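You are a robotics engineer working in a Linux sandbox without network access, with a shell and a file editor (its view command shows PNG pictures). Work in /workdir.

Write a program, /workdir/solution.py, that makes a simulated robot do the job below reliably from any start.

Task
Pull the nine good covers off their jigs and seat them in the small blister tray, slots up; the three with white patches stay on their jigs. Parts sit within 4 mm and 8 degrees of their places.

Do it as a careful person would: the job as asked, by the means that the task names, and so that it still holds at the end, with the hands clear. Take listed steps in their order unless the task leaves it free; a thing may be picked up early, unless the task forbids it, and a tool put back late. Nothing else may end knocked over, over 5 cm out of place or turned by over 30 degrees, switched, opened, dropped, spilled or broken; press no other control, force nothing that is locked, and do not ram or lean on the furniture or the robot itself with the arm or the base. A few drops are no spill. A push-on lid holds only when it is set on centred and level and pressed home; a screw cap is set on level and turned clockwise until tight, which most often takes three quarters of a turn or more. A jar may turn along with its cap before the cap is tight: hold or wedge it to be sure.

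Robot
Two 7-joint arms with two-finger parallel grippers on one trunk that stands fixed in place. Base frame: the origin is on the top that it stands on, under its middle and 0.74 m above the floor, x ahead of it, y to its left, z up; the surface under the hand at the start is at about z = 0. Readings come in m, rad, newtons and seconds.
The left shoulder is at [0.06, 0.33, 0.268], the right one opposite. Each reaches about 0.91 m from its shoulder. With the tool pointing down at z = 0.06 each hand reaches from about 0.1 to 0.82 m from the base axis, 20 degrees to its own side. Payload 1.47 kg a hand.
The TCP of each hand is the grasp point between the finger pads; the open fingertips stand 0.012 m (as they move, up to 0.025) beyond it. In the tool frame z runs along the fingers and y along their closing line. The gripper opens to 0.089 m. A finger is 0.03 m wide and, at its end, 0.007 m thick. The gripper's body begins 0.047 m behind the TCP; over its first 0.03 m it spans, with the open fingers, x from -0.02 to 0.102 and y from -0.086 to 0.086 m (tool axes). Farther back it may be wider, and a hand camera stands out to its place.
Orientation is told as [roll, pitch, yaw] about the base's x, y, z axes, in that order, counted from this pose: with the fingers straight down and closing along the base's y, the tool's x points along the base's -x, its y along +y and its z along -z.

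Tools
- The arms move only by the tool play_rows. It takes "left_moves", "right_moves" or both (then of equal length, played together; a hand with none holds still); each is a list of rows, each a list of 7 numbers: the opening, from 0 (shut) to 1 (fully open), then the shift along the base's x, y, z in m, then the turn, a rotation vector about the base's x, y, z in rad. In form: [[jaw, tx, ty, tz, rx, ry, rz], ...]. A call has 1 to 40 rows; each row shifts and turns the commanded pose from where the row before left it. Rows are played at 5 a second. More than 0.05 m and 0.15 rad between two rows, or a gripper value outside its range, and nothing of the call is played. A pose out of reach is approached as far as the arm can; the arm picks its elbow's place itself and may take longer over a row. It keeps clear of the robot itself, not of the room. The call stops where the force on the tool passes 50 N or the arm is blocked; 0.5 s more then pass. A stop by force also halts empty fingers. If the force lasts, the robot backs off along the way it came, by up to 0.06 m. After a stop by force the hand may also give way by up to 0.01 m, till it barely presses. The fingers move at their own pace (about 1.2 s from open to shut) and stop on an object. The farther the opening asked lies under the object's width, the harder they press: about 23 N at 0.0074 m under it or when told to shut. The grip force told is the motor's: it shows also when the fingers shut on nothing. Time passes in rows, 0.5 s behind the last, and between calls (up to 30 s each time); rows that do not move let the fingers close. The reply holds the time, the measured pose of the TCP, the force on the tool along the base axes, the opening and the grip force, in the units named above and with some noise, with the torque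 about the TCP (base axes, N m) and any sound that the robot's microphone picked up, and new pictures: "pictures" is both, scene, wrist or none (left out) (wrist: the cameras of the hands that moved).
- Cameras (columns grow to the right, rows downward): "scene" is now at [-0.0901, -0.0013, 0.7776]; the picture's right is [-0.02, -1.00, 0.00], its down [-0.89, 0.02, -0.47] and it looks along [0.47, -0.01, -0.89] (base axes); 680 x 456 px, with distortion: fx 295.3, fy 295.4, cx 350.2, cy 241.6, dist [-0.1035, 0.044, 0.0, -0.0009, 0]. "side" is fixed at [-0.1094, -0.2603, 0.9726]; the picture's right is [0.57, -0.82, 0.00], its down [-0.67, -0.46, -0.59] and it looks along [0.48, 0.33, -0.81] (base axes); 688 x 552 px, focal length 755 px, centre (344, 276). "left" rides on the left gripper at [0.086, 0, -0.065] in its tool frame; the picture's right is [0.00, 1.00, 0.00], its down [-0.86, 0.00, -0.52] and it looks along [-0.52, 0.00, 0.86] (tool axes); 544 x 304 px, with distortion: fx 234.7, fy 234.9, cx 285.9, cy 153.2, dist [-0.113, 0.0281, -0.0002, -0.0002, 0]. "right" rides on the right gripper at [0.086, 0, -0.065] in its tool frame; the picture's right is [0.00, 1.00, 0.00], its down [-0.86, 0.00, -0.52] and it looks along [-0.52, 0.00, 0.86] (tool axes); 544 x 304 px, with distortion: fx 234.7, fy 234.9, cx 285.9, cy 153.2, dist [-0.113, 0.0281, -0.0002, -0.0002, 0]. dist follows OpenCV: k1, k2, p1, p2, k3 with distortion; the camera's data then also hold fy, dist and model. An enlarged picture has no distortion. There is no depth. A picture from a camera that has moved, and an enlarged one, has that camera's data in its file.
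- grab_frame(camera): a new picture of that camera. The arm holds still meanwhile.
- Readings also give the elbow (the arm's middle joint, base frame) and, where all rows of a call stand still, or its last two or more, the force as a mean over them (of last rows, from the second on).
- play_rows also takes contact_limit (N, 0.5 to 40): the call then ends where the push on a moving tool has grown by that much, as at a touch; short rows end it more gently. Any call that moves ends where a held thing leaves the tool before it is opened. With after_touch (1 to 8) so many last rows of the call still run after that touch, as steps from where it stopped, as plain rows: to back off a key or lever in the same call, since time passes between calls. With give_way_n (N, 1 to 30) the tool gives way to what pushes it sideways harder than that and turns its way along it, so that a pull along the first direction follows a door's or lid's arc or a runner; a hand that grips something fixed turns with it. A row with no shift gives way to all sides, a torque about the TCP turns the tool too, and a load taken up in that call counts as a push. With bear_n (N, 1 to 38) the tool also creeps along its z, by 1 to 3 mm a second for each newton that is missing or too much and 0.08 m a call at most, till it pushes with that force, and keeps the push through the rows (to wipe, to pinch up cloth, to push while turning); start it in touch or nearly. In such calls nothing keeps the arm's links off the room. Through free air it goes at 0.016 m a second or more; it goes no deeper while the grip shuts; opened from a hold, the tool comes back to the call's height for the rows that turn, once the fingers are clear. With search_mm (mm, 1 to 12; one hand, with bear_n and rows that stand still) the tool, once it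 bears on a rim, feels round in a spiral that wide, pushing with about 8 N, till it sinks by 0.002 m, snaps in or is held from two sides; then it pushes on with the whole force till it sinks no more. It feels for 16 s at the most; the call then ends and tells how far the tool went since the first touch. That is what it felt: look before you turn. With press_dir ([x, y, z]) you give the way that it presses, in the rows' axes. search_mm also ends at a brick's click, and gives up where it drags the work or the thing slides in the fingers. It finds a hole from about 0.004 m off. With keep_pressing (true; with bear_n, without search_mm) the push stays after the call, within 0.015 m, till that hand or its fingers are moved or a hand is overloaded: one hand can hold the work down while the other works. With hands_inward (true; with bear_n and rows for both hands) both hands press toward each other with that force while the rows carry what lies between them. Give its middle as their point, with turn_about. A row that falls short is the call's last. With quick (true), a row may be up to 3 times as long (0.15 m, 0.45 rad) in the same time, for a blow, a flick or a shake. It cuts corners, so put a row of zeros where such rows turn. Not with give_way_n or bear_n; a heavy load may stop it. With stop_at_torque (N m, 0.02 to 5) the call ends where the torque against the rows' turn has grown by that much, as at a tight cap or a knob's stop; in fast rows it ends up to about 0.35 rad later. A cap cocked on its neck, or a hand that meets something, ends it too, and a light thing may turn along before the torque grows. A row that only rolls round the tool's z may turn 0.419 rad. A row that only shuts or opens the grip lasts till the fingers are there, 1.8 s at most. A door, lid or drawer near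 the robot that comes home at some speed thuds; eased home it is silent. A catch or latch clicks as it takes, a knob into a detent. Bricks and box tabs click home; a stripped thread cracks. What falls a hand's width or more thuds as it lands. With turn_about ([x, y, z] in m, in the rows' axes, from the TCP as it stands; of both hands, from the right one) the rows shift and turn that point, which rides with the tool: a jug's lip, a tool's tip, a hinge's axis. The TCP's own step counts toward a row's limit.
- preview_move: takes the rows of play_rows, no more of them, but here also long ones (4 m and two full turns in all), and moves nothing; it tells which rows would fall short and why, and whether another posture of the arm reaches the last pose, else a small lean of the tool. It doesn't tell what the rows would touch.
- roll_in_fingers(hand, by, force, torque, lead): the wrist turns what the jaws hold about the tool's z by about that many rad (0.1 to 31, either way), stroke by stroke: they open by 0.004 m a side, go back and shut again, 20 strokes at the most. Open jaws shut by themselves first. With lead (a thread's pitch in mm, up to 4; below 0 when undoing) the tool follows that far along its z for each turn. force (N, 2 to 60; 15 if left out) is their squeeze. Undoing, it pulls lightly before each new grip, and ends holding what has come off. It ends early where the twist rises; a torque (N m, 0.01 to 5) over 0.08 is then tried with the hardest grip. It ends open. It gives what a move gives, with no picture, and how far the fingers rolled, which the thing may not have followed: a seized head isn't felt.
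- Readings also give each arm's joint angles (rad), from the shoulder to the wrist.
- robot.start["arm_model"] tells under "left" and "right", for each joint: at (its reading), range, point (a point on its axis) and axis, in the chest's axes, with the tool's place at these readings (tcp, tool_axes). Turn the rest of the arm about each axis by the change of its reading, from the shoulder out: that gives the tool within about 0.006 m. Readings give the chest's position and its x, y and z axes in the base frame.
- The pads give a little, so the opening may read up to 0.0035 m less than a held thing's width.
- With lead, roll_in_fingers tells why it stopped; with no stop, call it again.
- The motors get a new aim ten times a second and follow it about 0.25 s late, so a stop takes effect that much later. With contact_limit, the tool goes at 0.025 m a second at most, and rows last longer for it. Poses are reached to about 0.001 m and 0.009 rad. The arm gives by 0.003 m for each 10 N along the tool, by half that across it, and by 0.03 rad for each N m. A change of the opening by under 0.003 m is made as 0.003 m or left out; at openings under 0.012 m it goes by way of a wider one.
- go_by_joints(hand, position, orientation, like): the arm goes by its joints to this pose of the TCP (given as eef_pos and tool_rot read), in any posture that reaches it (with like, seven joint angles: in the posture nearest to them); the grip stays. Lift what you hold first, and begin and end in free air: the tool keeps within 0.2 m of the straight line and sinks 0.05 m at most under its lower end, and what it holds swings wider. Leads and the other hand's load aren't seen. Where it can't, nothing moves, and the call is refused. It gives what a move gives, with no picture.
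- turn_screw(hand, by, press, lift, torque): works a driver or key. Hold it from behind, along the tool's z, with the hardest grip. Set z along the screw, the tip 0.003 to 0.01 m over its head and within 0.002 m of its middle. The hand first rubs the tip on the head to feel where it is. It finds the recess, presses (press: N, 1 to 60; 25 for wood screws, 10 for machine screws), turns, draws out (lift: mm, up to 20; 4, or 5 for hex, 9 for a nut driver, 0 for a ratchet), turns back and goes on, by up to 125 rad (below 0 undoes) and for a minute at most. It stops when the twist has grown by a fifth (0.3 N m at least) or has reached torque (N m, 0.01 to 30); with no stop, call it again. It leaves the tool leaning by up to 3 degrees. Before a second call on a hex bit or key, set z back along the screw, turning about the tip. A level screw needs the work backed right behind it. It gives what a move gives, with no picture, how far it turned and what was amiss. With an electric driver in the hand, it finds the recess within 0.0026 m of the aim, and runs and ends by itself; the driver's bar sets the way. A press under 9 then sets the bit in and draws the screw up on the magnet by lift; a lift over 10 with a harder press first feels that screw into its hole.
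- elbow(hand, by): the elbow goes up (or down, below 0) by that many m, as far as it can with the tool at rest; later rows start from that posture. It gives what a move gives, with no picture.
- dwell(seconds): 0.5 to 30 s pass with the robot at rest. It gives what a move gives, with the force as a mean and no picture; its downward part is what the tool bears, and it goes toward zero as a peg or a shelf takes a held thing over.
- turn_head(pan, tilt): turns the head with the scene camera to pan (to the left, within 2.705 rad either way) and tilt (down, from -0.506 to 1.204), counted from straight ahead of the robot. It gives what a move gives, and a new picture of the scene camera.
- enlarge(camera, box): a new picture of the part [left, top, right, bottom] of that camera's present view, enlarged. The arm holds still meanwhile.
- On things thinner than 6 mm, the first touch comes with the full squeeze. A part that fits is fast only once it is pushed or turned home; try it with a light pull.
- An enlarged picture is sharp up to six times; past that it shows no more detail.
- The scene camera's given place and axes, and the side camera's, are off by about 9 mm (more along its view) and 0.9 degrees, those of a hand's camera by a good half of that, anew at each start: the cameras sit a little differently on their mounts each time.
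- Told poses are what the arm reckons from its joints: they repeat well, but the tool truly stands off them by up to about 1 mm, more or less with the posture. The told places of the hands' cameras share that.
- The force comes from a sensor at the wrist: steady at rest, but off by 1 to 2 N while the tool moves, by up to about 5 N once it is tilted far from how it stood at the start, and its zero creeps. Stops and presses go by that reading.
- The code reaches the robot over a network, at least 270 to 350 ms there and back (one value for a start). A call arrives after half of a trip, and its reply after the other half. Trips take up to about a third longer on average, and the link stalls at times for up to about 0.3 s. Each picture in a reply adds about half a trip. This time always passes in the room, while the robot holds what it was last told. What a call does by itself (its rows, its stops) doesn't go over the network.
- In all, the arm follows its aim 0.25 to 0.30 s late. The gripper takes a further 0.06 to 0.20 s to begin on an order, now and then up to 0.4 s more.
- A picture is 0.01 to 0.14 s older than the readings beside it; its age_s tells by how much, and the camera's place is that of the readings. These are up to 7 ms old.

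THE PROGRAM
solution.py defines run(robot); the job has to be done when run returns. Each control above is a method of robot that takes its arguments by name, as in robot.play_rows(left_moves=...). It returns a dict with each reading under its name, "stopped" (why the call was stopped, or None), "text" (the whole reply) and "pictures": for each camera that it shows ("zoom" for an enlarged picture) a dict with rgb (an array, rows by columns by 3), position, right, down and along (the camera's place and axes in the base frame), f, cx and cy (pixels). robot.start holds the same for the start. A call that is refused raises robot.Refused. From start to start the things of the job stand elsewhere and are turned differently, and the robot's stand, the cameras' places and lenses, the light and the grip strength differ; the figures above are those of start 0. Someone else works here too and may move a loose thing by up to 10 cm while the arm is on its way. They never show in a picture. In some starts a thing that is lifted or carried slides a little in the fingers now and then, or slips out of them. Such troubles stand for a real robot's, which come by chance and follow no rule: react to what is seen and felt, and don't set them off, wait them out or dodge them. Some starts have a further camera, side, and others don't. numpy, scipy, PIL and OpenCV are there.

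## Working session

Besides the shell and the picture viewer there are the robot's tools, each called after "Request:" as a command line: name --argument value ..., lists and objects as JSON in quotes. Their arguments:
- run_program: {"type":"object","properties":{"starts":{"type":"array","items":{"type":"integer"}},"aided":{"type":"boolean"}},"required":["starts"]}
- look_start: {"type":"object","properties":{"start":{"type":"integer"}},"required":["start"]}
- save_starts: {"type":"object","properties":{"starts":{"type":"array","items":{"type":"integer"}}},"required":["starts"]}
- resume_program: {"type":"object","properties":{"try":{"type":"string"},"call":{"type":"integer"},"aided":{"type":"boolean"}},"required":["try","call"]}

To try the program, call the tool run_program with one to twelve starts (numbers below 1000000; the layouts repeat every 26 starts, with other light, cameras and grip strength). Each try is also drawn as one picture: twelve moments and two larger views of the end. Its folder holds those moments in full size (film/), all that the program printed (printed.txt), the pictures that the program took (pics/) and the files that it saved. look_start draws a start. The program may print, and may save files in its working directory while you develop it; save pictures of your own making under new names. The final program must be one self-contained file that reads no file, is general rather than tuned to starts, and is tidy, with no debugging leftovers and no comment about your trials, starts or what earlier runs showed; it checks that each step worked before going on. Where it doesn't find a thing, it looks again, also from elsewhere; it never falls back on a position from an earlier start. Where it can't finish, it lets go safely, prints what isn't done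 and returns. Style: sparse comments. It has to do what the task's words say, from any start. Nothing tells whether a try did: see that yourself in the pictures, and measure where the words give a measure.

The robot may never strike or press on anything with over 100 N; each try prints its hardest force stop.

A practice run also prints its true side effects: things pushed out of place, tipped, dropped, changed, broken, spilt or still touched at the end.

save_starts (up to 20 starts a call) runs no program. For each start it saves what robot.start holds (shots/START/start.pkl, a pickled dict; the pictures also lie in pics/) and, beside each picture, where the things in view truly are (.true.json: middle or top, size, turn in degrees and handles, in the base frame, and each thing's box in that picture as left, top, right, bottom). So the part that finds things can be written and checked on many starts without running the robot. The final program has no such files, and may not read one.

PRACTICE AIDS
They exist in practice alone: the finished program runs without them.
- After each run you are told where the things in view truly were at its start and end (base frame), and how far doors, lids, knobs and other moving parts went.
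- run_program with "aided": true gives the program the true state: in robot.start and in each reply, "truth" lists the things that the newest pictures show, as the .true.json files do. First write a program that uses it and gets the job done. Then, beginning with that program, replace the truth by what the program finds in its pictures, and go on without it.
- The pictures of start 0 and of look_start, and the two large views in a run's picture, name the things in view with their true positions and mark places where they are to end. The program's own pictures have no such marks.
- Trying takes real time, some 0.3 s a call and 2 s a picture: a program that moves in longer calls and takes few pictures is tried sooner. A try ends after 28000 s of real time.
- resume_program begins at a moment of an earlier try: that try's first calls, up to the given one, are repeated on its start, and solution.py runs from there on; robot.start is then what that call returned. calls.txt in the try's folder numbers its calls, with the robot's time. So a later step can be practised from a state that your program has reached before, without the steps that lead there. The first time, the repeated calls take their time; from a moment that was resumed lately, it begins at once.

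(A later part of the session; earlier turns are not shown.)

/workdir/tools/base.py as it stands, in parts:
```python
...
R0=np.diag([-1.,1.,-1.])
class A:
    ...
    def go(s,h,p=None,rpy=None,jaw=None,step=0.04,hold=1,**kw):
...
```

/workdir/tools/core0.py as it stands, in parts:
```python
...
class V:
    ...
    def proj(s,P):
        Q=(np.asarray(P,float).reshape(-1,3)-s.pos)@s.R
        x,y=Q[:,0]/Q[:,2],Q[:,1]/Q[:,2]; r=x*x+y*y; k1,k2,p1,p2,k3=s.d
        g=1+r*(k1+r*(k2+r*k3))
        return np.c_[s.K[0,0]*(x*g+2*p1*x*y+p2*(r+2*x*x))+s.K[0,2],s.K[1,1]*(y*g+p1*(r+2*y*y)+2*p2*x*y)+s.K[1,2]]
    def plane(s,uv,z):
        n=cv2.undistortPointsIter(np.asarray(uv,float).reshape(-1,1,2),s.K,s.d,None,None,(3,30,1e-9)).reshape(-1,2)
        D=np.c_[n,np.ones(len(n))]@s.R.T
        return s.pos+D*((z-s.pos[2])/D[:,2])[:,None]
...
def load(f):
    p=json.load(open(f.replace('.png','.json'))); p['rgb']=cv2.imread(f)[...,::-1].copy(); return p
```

View /workdir/pics/m1.png

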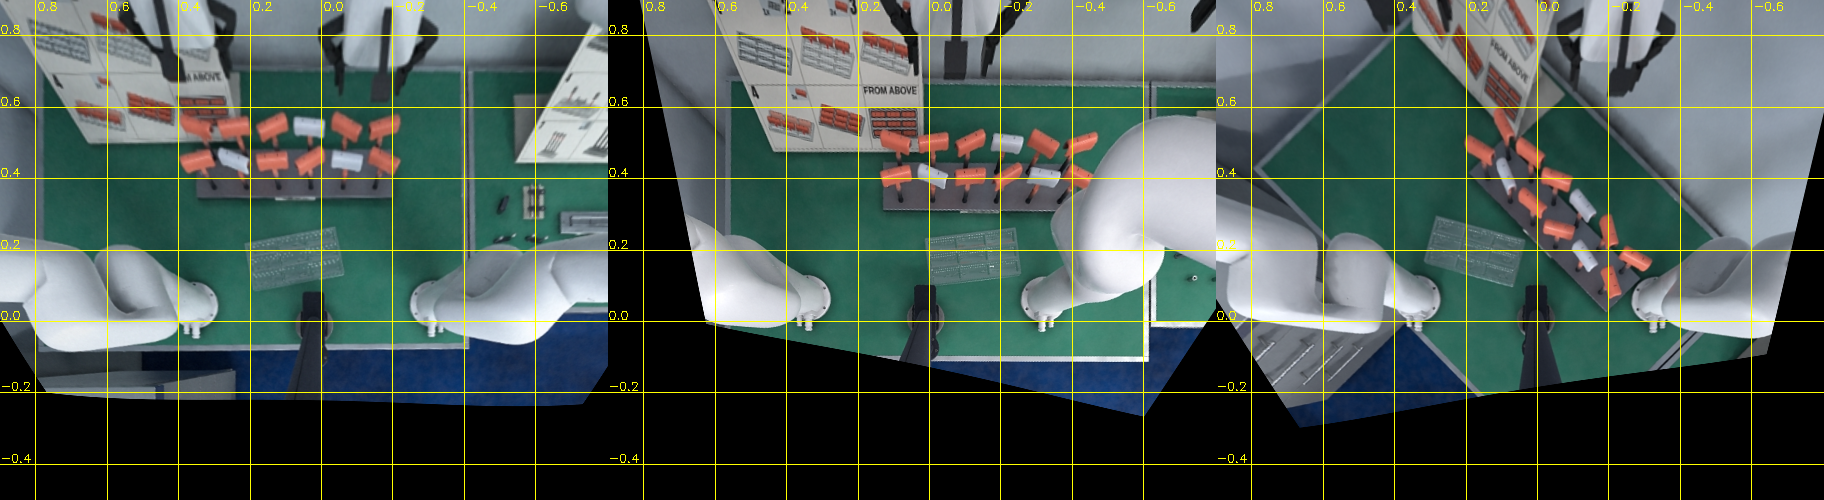

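```bash
cd /workdir; cat tools/base.py > solution.py; cat >> solution.py <<'E'
def run(robot):
    a=A(robot); log=[]
    def rec(tag,o): log.append((tag,{k:v for k,v in o.items()}))
    rec('start',robot.start)
    T=robot.start['truth']
    tray=[t for t in T if 'tray' in t['name']][0]
    ty=np.radians((tray['yaw']-0)%180); c=np.array(tray['centre'])*[1,1,0]
    a.go('right',[0.3,-0.42,0.36])
    def look(tag,tgt,yaw,pitch,dist,zoom=None):
        R=Rot.from_euler('xyz',[0,pitch,yaw]); Rt=R.as_matrix()@R0
        ax=Rt@np.array([-0.52,0,0.86]); ax/=np.linalg.norm(ax)
        cam=np.array(tgt)-dist*ax
        p=cam-Rt@np.array([0.086,0,-0.065])
        o=a.go('left',p,R,pictures='wrist',hold=2); rec(tag,o)
        if zoom: rec(tag+'z',robot.enlarge(camera='left',box=zoom))
    a.go('left',[0.36,0.1,0.32],jaw=1.)
    look('c',[0.42,0.16,0.139],0,0.4,0.25)
    look('c',[0.42,-0.06,0.139],0,0.4,0.25)
    look('c',[0.42,-0.06,0.139],1.57,0,0.22)
    look('c',[0.42,0.16,0.139],1.57,0.45,0.24)
    look('c',[0.38,0.05,0.139],2.9,0,0.22)
    look('c',[0.40,0.05,0.139],1.57,0,0.24)
    o=a.go('left',[0.3,0.05,0.27],[0,0,1.57])
    for yaw,pitch in((ty,0.3),(ty+1.4,0.2),(ty,0),(ty-1.57,0.4),(ty-0.8,0.0)):
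        look('t',c,yaw,pitch,0.27,[126,50,446,230])
    a.go('left',[0.25,0.094,0.25],[0,0,0.087])
    look('s',[0.38,0.094,0.124],0.087,-0.45,0.16,[206,108,366,198])
    a.go('left',[0.28,0.094,0.25],[0,0,0.087])
    a.go('left',[0.33,0.05,0.30],[0,0,0],jaw=0.36)
    for yaw in (0,1.57):
        a.go('left',[0.30,0.05,0.28],[0,0,yaw])
        o=a.go('right',[0.30,-0.2,0.36],[0,-0.95,1.2],pictures='wrist'); rec('g',o)
    pickle.dump(log,open('log.pkl','wb'))
E
```

```text
(no output)
```

Request:
run_program --starts '[0,1,9,13]' --aided true

```text
start 0: the program ran to its end; ended at 64 s after 28 calls; force stops 0; side effects: none; picture: runs/006_start0/film.png
truly, at the start (base frame, m): small blister tray middle [0.187, 0.054, 0.008], turned -80.0 degrees; good cover middle [0.38, 0.27, 0.124], turned -76.0 degrees; good cover middle [0.38, 0.094, 0.124], turned -85.0 degrees; good cover middle [0.38, 0.006, 0.124], turned -59.0 degrees; good cover middle [0.38, -0.17, 0.124], turned -117.0 degrees; good cover middle [0.46, 0.27, 0.124], turned -108.0 degrees; good cover middle [0.46, 0.182, 0.124], turned -82.0 degrees; good cover middle [0.46, 0.094, 0.124], turned -64.0 degrees; good cover middle [0.46, -0.082, 0.124], turned -120.0 degrees; good cover middle [0.46, -0.17, 0.124], turned -73.0 degrees; patchy cover middle [0.38, 0.182, 0.124], turned -112.0 degrees; patchy cover middle [0.38, -0.082, 0.124], turned -99.0 degrees; trial jig middle [0.46, 0.182, 0.086], turned -82.0 degrees; trial jig middle [0.38, 0.182, 0.086], turned -112.0 degrees; trial jig middle [0.38, -0.082, 0.086], turned -99.0 degrees; trial jig middle [0.46, 0.27, 0.086], turned -108.0 degrees
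truly, at the end (base frame, m): small blister tray middle [0.187, 0.054, 0.008], turned -80.0 degrees; good cover middle [0.38, 0.27, 0.124], turned -76.0 degrees; good cover middle [0.38, 0.094, 0.124], turned -85.0 degrees; good cover middle [0.38, 0.006, 0.124], turned -59.0 degrees; good cover middle [0.38, -0.17, 0.124], turned -117.0 degrees; good cover middle [0.46, 0.27, 0.124], turned -108.0 degrees; good cover middle [0.46, 0.182, 0.124], turned -82.0 degrees; good cover middle [0.46, 0.094, 0.124], turned -64.0 degrees; good cover middle [0.46, -0.082, 0.124], turned -120.0 degrees; good cover middle [0.46, -0.17, 0.124], turned -73.0 degrees; trial jig middle [0.38, 0.006, 0.086], turned -59.0 degrees; trial jig middle [0.38, 0.094, 0.086], turned -85.0 degrees; patchy cover middle [0.38, -0.082, 0.124], turned -99.0 degrees; patchy cover middle [0.38, 0.182, 0.124], turned -112.0 degrees; patchy cover middle [0.46, 0.006, 0.124], turned -96.0 degrees; trial jig middle [0.38, -0.082, 0.086], turned -99.0 degrees
] [0.0, 0.0, 0.002] F [0.3, 0.4, 0.2] op 0.0888 0.1 t 4.5 None
left [0.4381 0.16   0.2931] -> [0.4383, 0.1599, 0.2938] [0.002, 0.395, 0.0] F [0.1, 1.8, 0.0] op 0.0888 0.0 t 6.4 None
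left [ 0.4381 -0.06    0.2931] -> [0.4376, -0.0604, 0.2931] [-0.003, 0.404, -0.002] F [0.5, 1.8, 0.0] op 0.0888 0.0 t 9.2 None
left [ 0.42   -0.0878  0.2623] -> [0.4202, -0.0879, 0.2621] [0.0, 0.002, 1.569] F [0.5, 0.2, 0.5] op 0.0888 0.0 t 13.2 None
left [0.42   0.1867 0.282 ] -> [0.42, 0.1868, 0.2816] [0.003, 0.449, 1.569] F [0.0, -0.8, -0.2] op 0.0888 0.0 t 16.1 None
left [0.407  0.0433 0.2623] -> [0.4073, 0.0431, 0.2615] [0.0, 0.002, 2.899] F [0.1, 0.3, -0.1] op 0.0888 0.1 t 19.7 None
left [0.4    0.0118 0.2794] -> [0.4001, 0.0108, 0.2786] [-0.002, 0.002, 1.571] F [-0.1, 0.3, 0.1] op 0.0888 0.0 t 23.2 None
left [0.3  0.05 0.27] -> [0.2998, 0.0501, 0.2695] [-0.002, 0.002, 1.573] F [0.1, -0.1, 0.0] op 0.0888 0.0 t 25.1 None
left [0.1874 0.0518 0.1745] -> [0.1873, 0.0516, 0.1736] [-0.004, 0.299, 1.742] F [0.0, -0.8, -0.1] op 0.0888 0.0 t 27.3 None
left [0.2066 0.0541 0.1734] -> [0.207, 0.0529, 0.1727] [-0.002, 0.197, -3.141] F [-0.2, -0.7, 0.1] op 0.0888 0.0 t 31.7 None
left [0.1963 0.0011 0.166 ] -> [0.1968, 0.0001, 0.1647] [-0.003, -0.004, 1.749] F [0.4, 0.1, 0.0] op 0.0888 0.0 t 36.0 None
left [0.202  0.0567 0.1739] -> [0.2029, 0.0553, 0.1732] [-0.005, 0.396, 0.171] F [0.5, 1.8, 0.0] op 0.0888 0.1 t 40.6 None
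left [0.1556 0.0105 0.166 ] -> [0.157, 0.0092, 0.1657] [-0.003, 0.004, 0.944] F [0.5, 0.1, -0.1] op 0.0888 0.0 t 44.2 None
left [0.25  0.094 0.25 ] -> [0.2514, 0.093, 0.2492] [-0.005, 0.0, 0.086] F [0.0, 0.0, -0.3] op 0.0888 0.0 t 47.5 None
left [0.3517 0.0915 0.1902] -> [0.3533, 0.0909, 0.1897] [-0.005, -0.449, 0.091] F [-0.2, -1.5, -0.2] op 0.0888 0.0 t 49.7 None
left [0.28  0.094 0.25 ] -> [0.2815, 0.0926, 0.2492] [-0.002, -0.002, 0.086] F [-0.3, 0.0, 0.0] op 0.0888 0.0 t 52.4 None
left [0.33 0.05 0.3 ] -> [0.3312, 0.0483, 0.2998] [0.0, -0.002, 0.001] F [0.3, 0.2, 0.1] op 0.0321 0.0 t 54.1 None
left [0.3  0.05 0.28] -> [0.3015, 0.0488, 0.2798] [-0.002, -0.003, 0.001] F [-0.1, -0.1, 0.1] op 0.0321 0.1 t 55.4 None
right [ 0.3  -0.2   0.36] -> [0.2995, -0.2092, 0.3611] [0.049, -0.904, 1.107] F [-1.5, 0.7, 0.4] op 0.0888 0.0 t 58.6 None
left [0.3  0.05 0.28] -> [0.3017, 0.0484, 0.2797] [0.0, 0.0, 1.569] F [-0.4, -0.1, 0.3] op 0.0321 0.0 t 62.4 None
right [ 0.3  -0.2   0.36] -> [0.2998, -0.2085, 0.3608] [0.051, -0.902, 1.105] F [-1.4, 0.7, 0.4] op 0.0888 0.0 t 63.8 None

start 1: the program ran to its end; ended at 64 s after 28 calls; force stops 0; side effects: none; picture: runs/006_start1/film.png
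truly, at the start (base frame, m): small blister tray middle [0.216, 0.071, 0.008], turned -72.0 degrees; good cover middle [0.38, 0.27, 0.124], turned -76.0 degrees; good cover middle [0.38, 0.094, 0.124], turned -85.0 degrees; good cover middle [0.38, 0.006, 0.124], turned -59.0 degrees; good cover middle [0.38, -0.17, 0.124], turned -117.0 degrees; good cover middle [0.46, 0.27, 0.124], turned -108.0 degrees; good cover middle [0.46, 0.182, 0.124], turned -82.0 degrees; good cover middle [0.46, 0.094, 0.124], turned -64.0 degrees; good cover middle [0.46, -0.082, 0.124], turned -120.0 degrees; good cover middle [0.46, -0.17, 0.124], turned -73.0 degrees; patchy cover middle [0.38, 0.182, 0.124], turned -112.0 degrees; patchy cover middle [0.38, -0.082, 0.124], turned -99.0 degrees; trial jig middle [0.38, 0.182, 0.086], turned -112.0 degrees; trial jig middle [0.38, -0.082, 0.086], turned -99.0 degrees; trial jig middle [0.38, 0.094, 0.086], turned -85.0 degrees; trial jig middle [0.38, -0.17, 0.086], turned -117.0 degrees
truly, at the end (base frame, m): small blister tray middle [0.216, 0.071, 0.008], turned -72.0 degrees; good cover middle [0.38, 0.27, 0.124], turned -76.0 degrees; good cover middle [0.38, 0.094, 0.124], turned -85.0 degrees; good cover middle [0.38, 0.006, 0.124], turned -59.0 degrees; good cover middle [0.38, -0.17, 0.124], turned -117.0 degrees; good cover middle [0.46, 0.27, 0.124], turned -108.0 degrees; good cover middle [0.46, 0.182, 0.124], turned -82.0 degrees; good cover middle [0.46, 0.094, 0.124], turned -64.0 degrees; good cover middle [0.46, -0.082, 0.124], turned -120.0 degrees; good cover middle [0.46, -0.17, 0.124], turned -73.0 degrees; trial jig middle [0.38, 0.006, 0.086], turned -59.0 degrees; trial jig middle [0.38, 0.094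, 0.086], turned -85.0 degrees; patchy cover middle [0.38, -0.082, 0.124], turned -99.0 degrees; patchy cover middle [0.38, 0.182, 0.124], turned -112.0 degrees; patchy cover middle [0.46, 0.006, 0.124], turned -96.0 degrees; trial jig middle [0.38, -0.082, 0.086], turned -99.0 degrees
2] [0.0, 0.0, 0.0] F [0.0, 0.1, -0.2] op 0.0889 0.0 t 4.5 None
left [0.4381 0.16   0.2931] -> [0.4381, 0.1601, 0.2934] [-0.003, 0.398, -0.004] F [-0.1, 0.3, -0.1] op 0.0889 0.1 t 6.4 None
left [ 0.4381 -0.06    0.2931] -> [0.4378, -0.0608, 0.2929] [-0.003, 0.398, -0.004] F [0.1, 0.0, -0.1] op 0.0889 0.0 t 9.1 None
left [ 0.42   -0.0878  0.2623] -> [0.4206, -0.0881, 0.262] [0.0, 0.0, 1.569] F [-0.2, 0.0, -0.1] op 0.0889 0.0 t 13.1 None
left [0.42   0.1867 0.282 ] -> [0.4198, 0.1869, 0.2814] [0.004, 0.45, 1.573] F [0.0, -0.4, -0.3] op 0.0889 0.1 t 15.9 None
left [0.407  0.0433 0.2623] -> [0.4066, 0.0431, 0.2613] [-0.002, 0.002, 2.897] F [-0.1, -0.1, 0.0] op 0.0889 0.0 t 19.5 None
left [0.4    0.0118 0.2794] -> [0.4, 0.0113, 0.2784] [-0.004, 0.002, 1.571] F [0.0, 0.1, -0.2] op 0.0889 0.1 t 23.1 None
left [0.3  0.05 0.27] -> [0.2997, 0.0499, 0.2689] [0.0, -0.002, 1.571] F [-0.1, -0.1, 0.1] op 0.0889 0.1 t 25.0 None
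left [0.2167 0.0689 0.1745] -> [0.2174, 0.0687, 0.1736] [-0.005, 0.299, 1.883] F [0.0, 0.0, 0.0] op 0.0889 0.1 t 27.1 None
left [0.2354 0.0738 0.1734] -> [0.2355, 0.0725, 0.1727] [0.002, 0.195, -3.0] F [-0.3, -0.2, 0.0] op 0.0889 0.0 t 31.5 None
left [0.2326 0.0199 0.166 ] -> [0.2324, 0.0184, 0.1647] [-0.004, -0.004, 1.885] F [0.0, 0.1, 0.0] op 0.0889 0.1 t 36.0 None
left [0.2305 0.0757 0.1739] -> [0.2304, 0.0742, 0.1725] [-0.001, 0.4, 0.312] F [0.0, 0.0, -0.1] op 0.0889 0.0 t 40.7 None
left [0.1909 0.0235 0.166 ] -> [0.1906, 0.0214, 0.1655] [-0.002, 0.0, 1.084] F [0.1, 0.3, -0.2] op 0.0889 0.0 t 44.2 None
left [0.25  0.094 0.25 ] -> [0.2499, 0.0922, 0.2495] [-0.007, 0.0, 0.087] F [-0.4, -0.1, -0.1] op 0.0889 0.0 t 47.8 None
left [0.3517 0.0915 0.1902] -> [0.3517, 0.0902, 0.1894] [0.0, -0.454, 0.082] F [-0.4, -0.2, -0.2] op 0.0889 0.0 t 49.9 None
left [0.28  0.094 0.25 ] -> [0.28, 0.0919, 0.2496] [-0.007, -0.007, 0.084] F [0.0, 0.0, 0.0] op 0.0889 0.1 t 52.6 None
left [0.33 0.05 0.3 ] -> [0.3303, 0.0478, 0.2996] [-0.003, 0.002, -0.005] F [0.1, 0.1, 0.1] op 0.0325 0.1 t 54.4 None
left [0.3  0.05 0.28] -> [0.3, 0.0476, 0.2794] [-0.003, 0.0, -0.005] F [0.1, 0.0, -0.2] op 0.0325 0.2 t 55.7 None
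right [ 0.3  -0.2   0.36] -> [0.2995, -0.2086, 0.3614] [0.044, -0.904, 1.112] F [3.5, 0.0, -1.7] op 0.0889 0.1 t 58.8 None
left [0.3  0.05 0.28] -> [0.3005, 0.0476, 0.2791] [0.001, -0.004, 1.569] F [0.1, 0.0, -0.2] op 0.0325 0.1 t 62.5 None
right [ 0.3  -0.2   0.36] -> [0.2995, -0.2091, 0.3614] [0.045, -0.904, 1.108] F [3.5, -0.1, -1.6] op 0.0889 0.1 t 63.9 None

start 9: the program ran to its end; ended at 61 s after 28 calls; force stops 0; side effects: none; picture: runs/006_start9/film.png
truly, at the start (base frame, m): small blister tray middle [0.24, 0.023, 0.008], turned -87.0 degrees; good cover middle [0.38, 0.27, 0.124], turned -76.0 degrees; good cover middle [0.38, 0.094, 0.124], turned -85.0 degrees; good cover middle [0.38, 0.006, 0.124], turned -59.0 degrees; good cover middle [0.38, -0.17, 0.124], turned -117.0 degrees; good cover middle [0.46, 0.27, 0.124], turned -108.0 degrees; good cover middle [0.46, 0.182, 0.124], turned -82.0 degrees; good cover middle [0.46, 0.094, 0.124], turned -64.0 degrees; good cover middle [0.46, -0.082, 0.124], turned -120.0 degrees; good cover middle [0.46, -0.17, 0.124], turned -73.0 degrees; patchy cover middle [0.38, 0.182, 0.124], turned -112.0 degrees; trial jig middle [0.38, 0.182, 0.086], turned -112.0 degrees; trial jig middle [0.38, 0.27, 0.086], turned -76.0 degrees; trial jig middle [0.46, 0.182, 0.086], turned -82.0 degrees; trial jig middle [0.46, 0.27, 0.086], turned -108.0 degrees; trial jig middle [0.38, 0.094, 0.086], turned -85.0 degrees
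truly, at the end (base frame, m): small blister tray middle [0.24, 0.023, 0.008], turned -87.0 degrees; good cover middle [0.38, 0.27, 0.124], turned -76.0 degrees; good cover middle [0.38, 0.094, 0.124], turned -85.0 degrees; good cover middle [0.38, 0.006, 0.124], turned -59.0 degrees; good cover middle [0.38, -0.17, 0.124], turned -117.0 degrees; good cover middle [0.46, 0.27, 0.124], turned -108.0 degrees; good cover middle [0.46, 0.182, 0.124], turned -82.0 degrees; good cover middle [0.46, 0.094, 0.124], turned -64.0 degrees; good cover middle [0.46, -0.082, 0.124], turned -120.0 degrees; good cover middle [0.46, -0.17, 0.124], turned -73.0 degrees; trial jig middle [0.38, 0.006, 0.086], turned -59.0 degrees; trial jig middle [0.38, 0.094, 0.086], turned -85.0 degrees; patchy cover middle [0.38, -0.082, 0.124], turned -99.0 degrees; patchy cover middle [0.38, 0.182, 0.124], turned -112.0 degrees; patchy cover middle [0.46, 0.006, 0.124], turned -96.0 degrees; trial jig middle [0.38, -0.082, 0.086], turned -99.0 degrees
4, -0.002, 0.0] F [-0.2, 0.0, 0.1] op 0.0888 0.0 t 4.5 None
left [0.4381 0.16   0.2931] -> [0.438, 0.16, 0.2933] [-0.004, 0.4, -0.002] F [-0.4, -0.1, 0.5] op 0.0888 0.0 t 6.5 None
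left [ 0.4381 -0.06    0.2931] -> [0.4378, -0.0601, 0.2926] [0.0, 0.4, 0.0] F [-0.1, 0.1, 0.3] op 0.0888 0.1 t 9.2 None
left [ 0.42   -0.0878  0.2623] -> [0.4197, -0.0881, 0.2619] [0.002, -0.002, 1.571] F [0.0, 0.0, 0.2] op 0.0888 0.1 t 13.0 None
left [0.42   0.1867 0.282 ] -> [0.4197, 0.1868, 0.2817] [0.0, 0.45, 1.571] F [-0.2, 0.2, 0.0] op 0.0888 0.0 t 15.8 None
left [0.407  0.0433 0.2623] -> [0.4066, 0.0438, 0.261] [-0.004, 0.0, 2.897] F [-0.2, 0.1, 0.0] op 0.0888 0.1 t 19.3 None
left [0.4    0.0118 0.2794] -> [0.4003, 0.0113, 0.2782] [0.001, 0.0, 1.571] F [-0.3, -0.1, -0.1] op 0.0888 0.1 t 22.7 None
left [0.3  0.05 0.27] -> [0.2998, 0.05, 0.2697] [0.0, 0.0, 1.572] F [-0.1, -0.2, 0.0] op 0.0888 0.0 t 24.6 None
left [0.2401 0.0208 0.1745] -> [0.2403, 0.0206, 0.1737] [0.002, 0.298, 1.623] F [-0.4, 0.1, 0.2] op 0.0888 0.1 t 26.4 None
left [0.2595 0.0207 0.1734] -> [0.2598, 0.0206, 0.1729] [0.0, 0.202, 3.025] F [-0.4, -0.3, 0.0] op 0.0888 0.0 t 30.6 None
left [ 0.2428 -0.0306  0.166 ] -> [0.2433, -0.0312, 0.1651] [-0.003, -0.004, 1.622] F [-0.2, 0.1, -0.1] op 0.0888 0.0 t 34.7 None
left [0.2552 0.0238 0.1739] -> [0.2553, 0.0228, 0.1731] [-0.002, 0.394, 0.054] F [-0.1, -0.1, 0.1] op 0.0888 0.1 t 39.0 None
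left [ 0.2035 -0.0164  0.166 ] -> [0.2032, -0.0176, 0.1659] [-0.002, 0.0, 0.822] F [0.0, -0.2, 0.0] op 0.0888 0.1 t 42.4 None
left [0.25  0.094 0.25 ] -> [0.2496, 0.0934, 0.2493] [-0.004, -0.002, 0.085] F [-0.3, -0.1, -0.3] op 0.0888 0.1 t 45.3 None
left [0.3517 0.0915 0.1902] -> [0.3515, 0.0908, 0.1899] [-0.005, -0.454, 0.089] F [-0.3, -0.3, -0.1] op 0.0888 0.1 t 47.4 None
left [0.28  0.094 0.25 ] -> [0.2801, 0.0931, 0.2498] [0.003, -0.005, 0.084] F [-0.3, -0.4, -0.2] op 0.0888 0.1 t 50.0 None
left [0.33 0.05 0.3 ] -> [0.3306, 0.0492, 0.3001] [0.0, -0.002, 0.005] F [-0.5, 0.0, -0.2] op 0.0321 0.0 t 51.7 None
left [0.3  0.05 0.28] -> [0.3004, 0.0496, 0.2804] [-0.001, -0.002, -0.002] F [0.1, -0.2, -0.2] op 0.0321 0.1 t 53.0 None
right [ 0.3  -0.2   0.36] -> [0.3004, -0.2083, 0.361] [0.045, -0.904, 1.108] F [0.4, 0.1, -0.6] op 0.0888 0.1 t 56.0 None
left [0.3  0.05 0.28] -> [0.3007, 0.0491, 0.28] [0.003, -0.005, 1.571] F [0.0, 0.0, 0.0] op 0.0321 0.1 t 59.6 None
right [ 0.3  -0.2   0.36] -> [0.3002, -0.2082, 0.3616] [0.045, -0.904, 1.108] F [0.1, 0.0, 0.0] op 0.0888 0.0 t 61.0 None

start 13: the program ran to its end; ended at 60 s after 28 calls; force stops 0; side effects: none; picture: runs/006_start13/film.png
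truly, at the start (base frame, m): small blister tray middle [0.164, -0.005, 0.008], turned -76.0 degrees; good cover middle [0.38, 0.27, 0.124], turned -76.0 degrees; good cover middle [0.38, 0.094, 0.124], turned -85.0 degrees; good cover middle [0.38, 0.006, 0.124], turned -59.0 degrees; good cover middle [0.38, -0.17, 0.124], turned -117.0 degrees; good cover middle [0.46, 0.27, 0.124], turned -108.0 degrees; good cover middle [0.46, 0.182, 0.124], turned -82.0 degrees; good cover middle [0.46, 0.094, 0.124], turned -64.0 degrees; good cover middle [0.46, -0.082, 0.124], turned -120.0 degrees; good cover middle [0.46, -0.17, 0.124], turned -73.0 degrees; patchy cover middle [0.38, -0.082, 0.124], turned -99.0 degrees; trial jig middle [0.38, -0.082, 0.086], turned -99.0 degrees; trial jig middle [0.38, -0.17, 0.086], turned -117.0 degrees; trial jig middle [0.46, -0.082, 0.086], turned -120.0 degrees; trial jig middle [0.46, -0.17, 0.086], turned -73.0 degrees; trial jig middle [0.38, 0.006, 0.086], turned -59.0 degrees
truly, at the end (base frame, m): small blister tray middle [0.164, -0.005, 0.008], turned -76.0 degrees; good cover middle [0.38, 0.27, 0.124], turned -76.0 degrees; good cover middle [0.38, 0.094, 0.124], turned -85.0 degrees; good cover middle [0.38, 0.006, 0.124], turned -59.0 degrees; good cover middle [0.38, -0.17, 0.124], turned -117.0 degrees; good cover middle [0.46, 0.27, 0.124], turned -108.0 degrees; good cover middle [0.46, 0.182, 0.124], turned -82.0 degrees; good cover middle [0.46, 0.094, 0.124], turned -64.0 degrees; good cover middle [0.46, -0.082, 0.124], turned -120.0 degrees; good cover middle [0.46, -0.17, 0.124], turned -73.0 degrees; trial jig middle [0.38, 0.006, 0.086], turned -59.0 degrees; trial jig middle [0.38, 0.094,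 0.086], turned -85.0 degrees; patchy cover middle [0.38, -0.082, 0.124], turned -99.0 degrees; patchy cover middle [0.38, 0.182, 0.124], turned -112.0 degrees; trial jig middle [0.38, -0.082, 0.086], turned -99.0 degrees; patchy cover middle [0.46, 0.006, 0.124], turned -96.0 degrees
999, 0.3198] [0.0, 0.0, 0.0] F [-0.1, 0.3, 0.0] op 0.0888 0.0 t 4.3 None
left [0.4381 0.16   0.2931] -> [0.4385, 0.16, 0.2924] [0.0, 0.4, -0.004] F [0.0, 0.3, 0.1] op 0.0888 0.2 t 6.2 None
left [ 0.4381 -0.06    0.2931] -> [0.4376, -0.0606, 0.293] [0.0, 0.398, -0.004] F [0.2, 0.0, 0.0] op 0.0888 0.0 t 8.7 None
left [ 0.42   -0.0878  0.2623] -> [0.4205, -0.0881, 0.2624] [0.002, -0.002, 1.573] F [-0.1, 0.1, 0.2] op 0.0888 0.1 t 12.5 None
left [0.42   0.1867 0.282 ] -> [0.4201, 0.1864, 0.2811] [-0.003, 0.447, 1.571] F [0.0, -0.1, -0.3] op 0.0888 0.1 t 15.5 None
left [0.407  0.0433 0.2623] -> [0.4069, 0.0435, 0.2611] [0.0, -0.002, 2.901] F [-0.2, 0.1, -0.1] op 0.0888 0.1 t 18.9 None
left [0.4    0.0118 0.2794] -> [0.4, 0.0112, 0.2787] [-0.002, -0.002, 1.573] F [0.2, 0.4, 0.1] op 0.0888 0.1 t 22.2 None
left [0.3  0.05 0.27] -> [0.3, 0.0497, 0.269] [-0.003, -0.002, 1.573] F [0.5, 0.1, 0.2] op 0.0888 0.1 t 24.0 None
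left [ 0.1645 -0.0072  0.1745] -> [0.1649, -0.0075, 0.1735] [0.002, 0.295, 1.818] F [0.2, 0.3, -0.1] op 0.0888 0.2 t 26.2 None
left [ 0.1836 -0.0036  0.1734] -> [0.1833, -0.004, 0.173] [0.0, 0.199, -3.068] F [0.2, 0.3, -0.1] op 0.0888 0.1 t 30.2 None
left [ 0.177  -0.0571  0.166 ] -> [0.177, -0.0579, 0.1647] [0.002, 0.0, 1.817] F [0.2, 0.1, -0.2] op 0.0888 0.0 t 34.3 None
left [ 0.1787 -0.0013  0.1739] -> [0.1776, -0.003, 0.1731] [0.0, 0.4, 0.246] F [-0.2, 0.4, -0.1] op 0.0888 0.1 t 38.5 None
left [ 0.1357 -0.0506  0.166 ] -> [0.1344, -0.0521, 0.1655] [-0.003, 0.003, 1.018] F [0.2, 0.2, 0.2] op 0.0888 0.0 t 41.7 None
left [0.25  0.094 0.25 ] -> [0.2486, 0.0936, 0.2491] [0.0, 0.002, 0.085] F [0.0, 0.2, 0.3] op 0.0888 0.1 t 44.7 None
left [0.3517 0.0915 0.1902] -> [0.3501, 0.0905, 0.1897] [0.0, -0.449, 0.091] F [0.4, 0.4, 0.1] op 0.0888 0.3 t 46.7 None
left [0.28  0.094 0.25 ] -> [0.2785, 0.0926, 0.2499] [-0.003, -0.005, 0.087] F [0.2, 0.2, -0.4] op 0.0888 0.1 t 49.2 None
left [0.33 0.05 0.3 ] -> [0.3287, 0.0491, 0.2996] [0.0, -0.002, 0.0] F [0.5, 0.4, -0.1] op 0.0324 0.1 t 50.8 None
left [0.3  0.05 0.28] -> [0.298, 0.049, 0.2798] [-0.002, -0.003, 0.0] F [0.2, 0.4, -0.2] op 0.0324 0.1 t 52.0 None
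right [ 0.3  -0.2   0.36] -> [0.3009, -0.2082, 0.3609] [0.047, -0.909, 1.11] F [0.2, -0.2, -0.4] op 0.0888 0.1 t 55.0 None
left [0.3  0.05 0.28] -> [0.2991, 0.0487, 0.2795] [0.0, -0.002, 1.574] F [0.3, 0.2, -0.2] op 0.0324 0.1 t 58.6 None
right [ 0.3  -0.2   0.36] -> [0.3009, -0.2086, 0.3609] [0.047, -0.908, 1.107] F [0.2, -0.2, -0.4] op 0.0888 0.0 t 59.8 None
```

```bash
cd /workdir; ls runs/006_start0; python3 - <<'E'
import pickle,cv2,numpy as np
L=pickle.load(open('runs/006_start0/log.pkl','rb'))
ims=[]
for t,o in L:
    if t in('g','sz'):
        for c,p in o['pictures'].items(): ims.append(p['rgb'][:304,:,::-1])
for s in (1,9,13):
    L=pickle.load(open(f'runs/006_start{s}/log.pkl','rb'))
    tz=[o for t,o in L if t=='tz']
    ims.append(tz[s%5]['pictures']['zoom']['rgb'][:304,:,::-1])
cv2.imwrite('pics/m1.png',np.vstack([np.hstack(ims[:3]),np.hstack(ims[3:6])]))
E
```

```text
calls.txt
film
film.png
log.pkl
pics
printed.txt
solution.py
```

View /workdir/pics/m1.png

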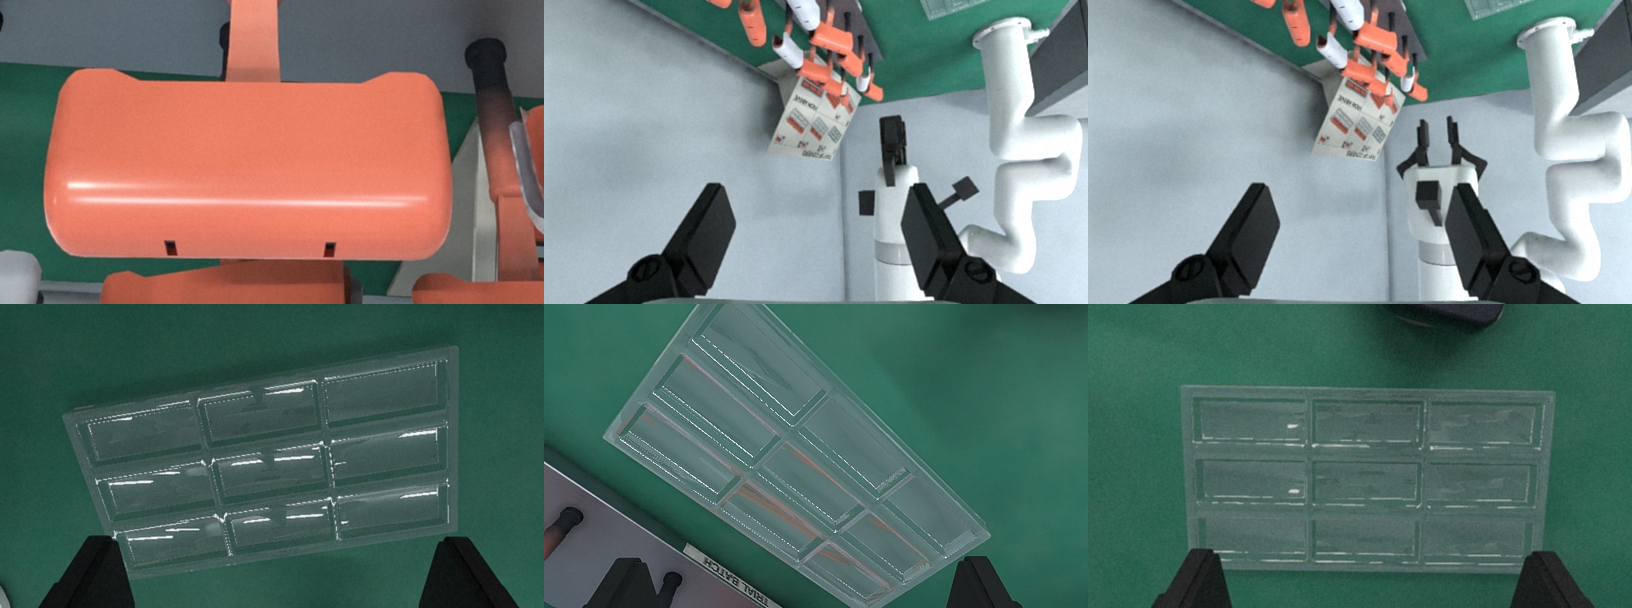

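```bash
cd /workdir; cat > tools/core1.py <<'E'
import numpy as np, cv2, json, pickle
from scipy.spatial.transform import Rotation as Rot
from scipy.optimize import least_squares
from core0 import V, load
class View(V):
    def __init__(s,p,mount=None):
        V.__init__(s,p); s.pos0,s.R0=s.pos,s.R
        if mount is not None: s.set(mount)
    def set(s,m):
        s.pos=s.pos0+s.R0@m[:3]; s.R=s.R0@Rot.from_rotvec(m[3:]).as_matrix(); return s
def slots(v,z):
    rgb=cv2.GaussianBlur(v.rgb.astype(np.float32),(0,0),0.6)
    red=rgb[...,0]
    k=int(0.004*v.K[0,0]/abs(v.pos[2]-z))//2*2+5
    back=cv2.morphologyEx(red,cv2.MORPH_CLOSE,cv2.getStructuringElement(cv2.MORPH_ELLIPSE,(k,k)))
    dark=(1-red/np.maximum(back,1))*(back>80)
    n,lab,st,_=cv2.connectedComponentsWithStats((dark>0.16).astype(np.uint8))
    out=[]
    H,W=red.shape
    for i in range(1,n):
        x,y,w,h,a=st[i]
        if a<3 or x<3 or y<3 or x+w>W-3 or y+h>H-3 or max(w,h)>6*k: continue
        sl=np.s_[y-3:y+h+3,x-3:x+w+3]
        m=(lab[sl]==i).astype(np.uint8); d=dark[sl]
        peak=d[m>0].max()
        if peak<0.25: continue
        m1=cv2.dilate(m,np.ones((3,3),np.uint8)); ring=(cv2.dilate(m,np.ones((5,5),np.uint8))>m1)
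        if np.percentile(red[sl][ring],8)<0.7*np.median(red[sl][ring]): continue
        wt=np.maximum(d-0.2*peak,0)*m1
        yy,xx=np.nonzero(wt); w_=wt[yy,xx]; uv=np.c_[xx+x-3,yy+y-3].astype(float)
        c=np.average(uv,0,w_); P=v.plane(uv,z)[:,:2]
        ev,vec=np.linalg.eigh(np.cov(P.T,aweights=w_,bias=True))
        L,Wd=np.sqrt(12*np.maximum(ev[::-1],0))
        if not(0.004<L<0.0105 and Wd<0.8*L): continue
        out.append(dict(uv=c,p=v.plane(c,z)[0],dir=vec[:,1],L=L,W=Wd,col=np.median(rgb[sl][ring],0),peak=peak))
    return out
def pairs(v,z,gap=0.028,tol=0.004):
    S=slots(v,z); out=[]
    for i,a in enumerate(S):
        for b in S[:i]:
            d=(a['p']-b['p'])[:2]; L=np.linalg.norm(d)
            if abs(L-gap)>tol or max(abs(d@a['dir']),abs(d@b['dir']))>0.45*L: continue
            out.append(dict(uv=np.array([b['uv'],a['uv']]),p=(a['p']+b['p'])/2,yaw=np.arctan2(d[1],d[0]),L=L,col=(a['col']+b['col'])/2,s=(a,b)))
    return out
TRUE=np.array([[x,y] for x in(0.38,0.46) for y in 0.27-0.088*np.arange(6)])
def calib(views,off=0.0,verbose=True):
    obs=[]
    for vi,v in enumerate(views):
        for c in pairs(v,0.139):
            k=np.argmin(np.linalg.norm(TRUE-c['p'][:2],axis=1))
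            if np.linalg.norm(TRUE[k]-c['p'][:2])>0.025: print('false',c['p']); continue
            uv=c['uv'] if np.sin(c['yaw'])>0 else c['uv'][::-1]
            obs.append((vi,k,uv+off))
    def res(x):
        m=x[:6]; z,g=x[6:8]; C=x[8:].reshape(-1,3); r=[]
        for v in views: v.set(m)
        for vi,k,uv in obs:
            u=np.array([np.cos(C[k,2]),np.sin(C[k,2]),0])*g/2; c=np.r_[C[k,:2],z]
            r.append((views[vi].proj([c-u,c+u])-uv).ravel())
        return np.r_[np.concatenate(r),m[:3]/0.01*0.3,m[3:]/0.02*0.3,(C[:,:2]-TRUE).ravel(),(C[:,2]-1.57)*0.01]
    x0=np.r_[np.zeros(6),0.139,0.028,np.c_[TRUE,np.full(12,1.57)].ravel()]
    f=least_squares(res,x0,x_scale=0.01); x=f.x; r=res(x)
    if verbose:
        C=x[8:].reshape(-1,3)
        print('n',len(obs),'rms px %.2f'%np.sqrt(np.mean(r[:4*len(obs)]**2)),'mount mm',(x[:3]*1e3).round(1),'deg',np.degrees(x[3:6]).round(2),'z %.4f gap %.4f'%tuple(x[6:8]))
        E=(C[:,:2]-TRUE)*1e3; print('   err mean',E.mean(0).round(2),'sd',E.std(0).round(2),'yaw',(np.degrees(C[:,2])-180).round(1))
    return x
E
python3 - <<'E'
import sys; sys.path.insert(0,'tools')
from core1 import *
np.set_printoptions(linewidth=200,suppress=True)
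M={}
for s in (0,1,9,13):
    L=pickle.load(open(f'runs/006_start{s}/log.pkl','rb'))
    vs=[View(o['pictures']['left']) for t,o in L if t=='c']
    print(s,[len(pairs(v,0.139)) for v in vs])
    M[s]=calib(vs)
    S=[q for v in vs for c in pairs(v,0.139) for q in c['s']]
    print('   L,W,peak',[np.percentile([q[k] for q in S],[0,50,100]).round(4) for k in('L','W','peak')])
pickle.dump(M,open('pics/M.pkl','wb'))
E
```

```text
0 [9, 9, 3, 5, 10, 2]
n 38 rms px 0.12 mount mm [ 4.8 -4.3 10.6] deg [-0.09  0.42 -0.37] z 0.1387 gap 0.0284
   err mean [-0.99 -0.34] sd [0.14 0.27] yaw [ -76.1 -111.9  -84.8  -58.9  -99.  -116.9 -107.9  -81.9  -64.1  -96.1 -119.9  -72.8]
   L,W,peak [array([0.0047, 0.0053, 0.0057]), array([0.0019, 0.0026, 0.0037]), array([0.2519, 0.3427, 0.5918])]
1 [10, 9, 4, 6, 10, 5]
false [ 0.3053068  -0.05678612  0.139     ]
n 43 rms px 0.17 mount mm [-2.2  6.4  0.4] deg [-0.36  0.39 -0.14] z 0.1388 gap 0.0284
   err mean [ 1.36 -1.13] sd [0.18 0.26] yaw [ -75.8 -111.9  -85.2  -59.3  -99.  -116.8 -108.   -82.2  -64.   -96.3 -120.4  -73.3]
   L,W,peak [array([0.0048, 0.0054, 0.0097]), array([0.0019, 0.0025, 0.0037]), array([0.2504, 0.4105, 0.7461])]
9 [11, 10, 5, 6, 11, 5]
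n 48 rms px 0.11 mount mm [ 4.5  0.8 -3.8] deg [-0.33 -0.04  0.2 ] z 0.1395 gap 0.0284
   err mean [-1.76  0.79] sd [0.21 0.08] yaw [ -76.1 -112.2  -85.1  -59.   -98.9 -116.8 -108.1  -82.   -64.1  -95.9 -119.9  -73.1]
   L,W,peak [array([0.005 , 0.0054, 0.006 ]), array([0.0018, 0.0023, 0.0033]), array([0.2807, 0.464 , 0.7886])]
13 [8, 9, 4, 5, 10, 3]
false [ 0.30300052 -0.13352763  0.139     ]
false [ 0.23982521 -0.06022971  0.139     ]
n 37 rms px 0.12 mount mm [-3.6  2.5 -4.8] deg [ 0.03  0.11 -0.41] z 0.1394 gap 0.0284
   err mean [0.69 0.61] sd [0.18 0.08] yaw [ -76.5 -112.2  -84.9  -59.   -99.1 -116.9 -108.   -82.   -63.9  -96.  -120.2  -73.1]
   L,W,peak [array([0.0047, 0.0054, 0.0081]), array([0.002 , 0.0027, 0.0038]), array([0.2567, 0.3319, 0.5773])]
```

```bash
cd /workdir; python3 - <<'E'
import sys; sys.path.insert(0,'tools')
from core1 import *
np.set_printoptions(linewidth=200,suppress=True)
M=pickle.load(open('pics/M.pkl','rb'))
def rect(v,c,yaw,z,res=0.00025):
    u=np.array([np.cos(yaw),np.sin(yaw),0]); w=np.array([-u[1],u[0],0])
    A,B=np.meshgrid(np.arange(-0.145,0.145,res),np.arange(-0.08,0.08,res))
    P=np.r_[c,z]+A.reshape(-1,1)*u+B.reshape(-1,1)*w
    uv=v.proj(P).astype(np.float32).reshape(*A.shape,2)
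    return cv2.remap(v.rgb,uv[...,0],uv[...,1],cv2.INTER_CUBIC).astype(float)
out=[]
s=9
L=pickle.load(open(f'runs/006_start{s}/log.pkl','rb'))
vs=[View(o['pictures']['zoom'],M[s][:6]) for t,o in L if t=='tz']
for z in (0.0155,0.0045):
    ims=[rect(v,[0.24-0.0018,0.023+0.0008],np.radians(-87),z) for v in vs]
    im=np.mean(ims[:4],0); im=np.clip((im-im.mean())*3+128,0,255).astype(np.uint8)[...,::-1].copy()
    for a in np.arange(-140,141,20): cv2.line(im,(int((a+145)*4),0),(int((a+145)*4),10),(0,255,255)); cv2.putText(im,str(a),(int((a+145)*4)-10,22),0,0.35,(0,255,255))
    for a in np.arange(-70,71,10): cv2.line(im,(0,int((a+80)*4)),(10,int((a+80)*4)),(0,255,255)); cv2.putText(im,str(a),(12,int((a+80)*4)+4),0,0.35,(0,255,255))
    out.append(im)
cv2.imwrite('pics/m1.png',np.vstack(out))
E
```

```text
(no output)
```

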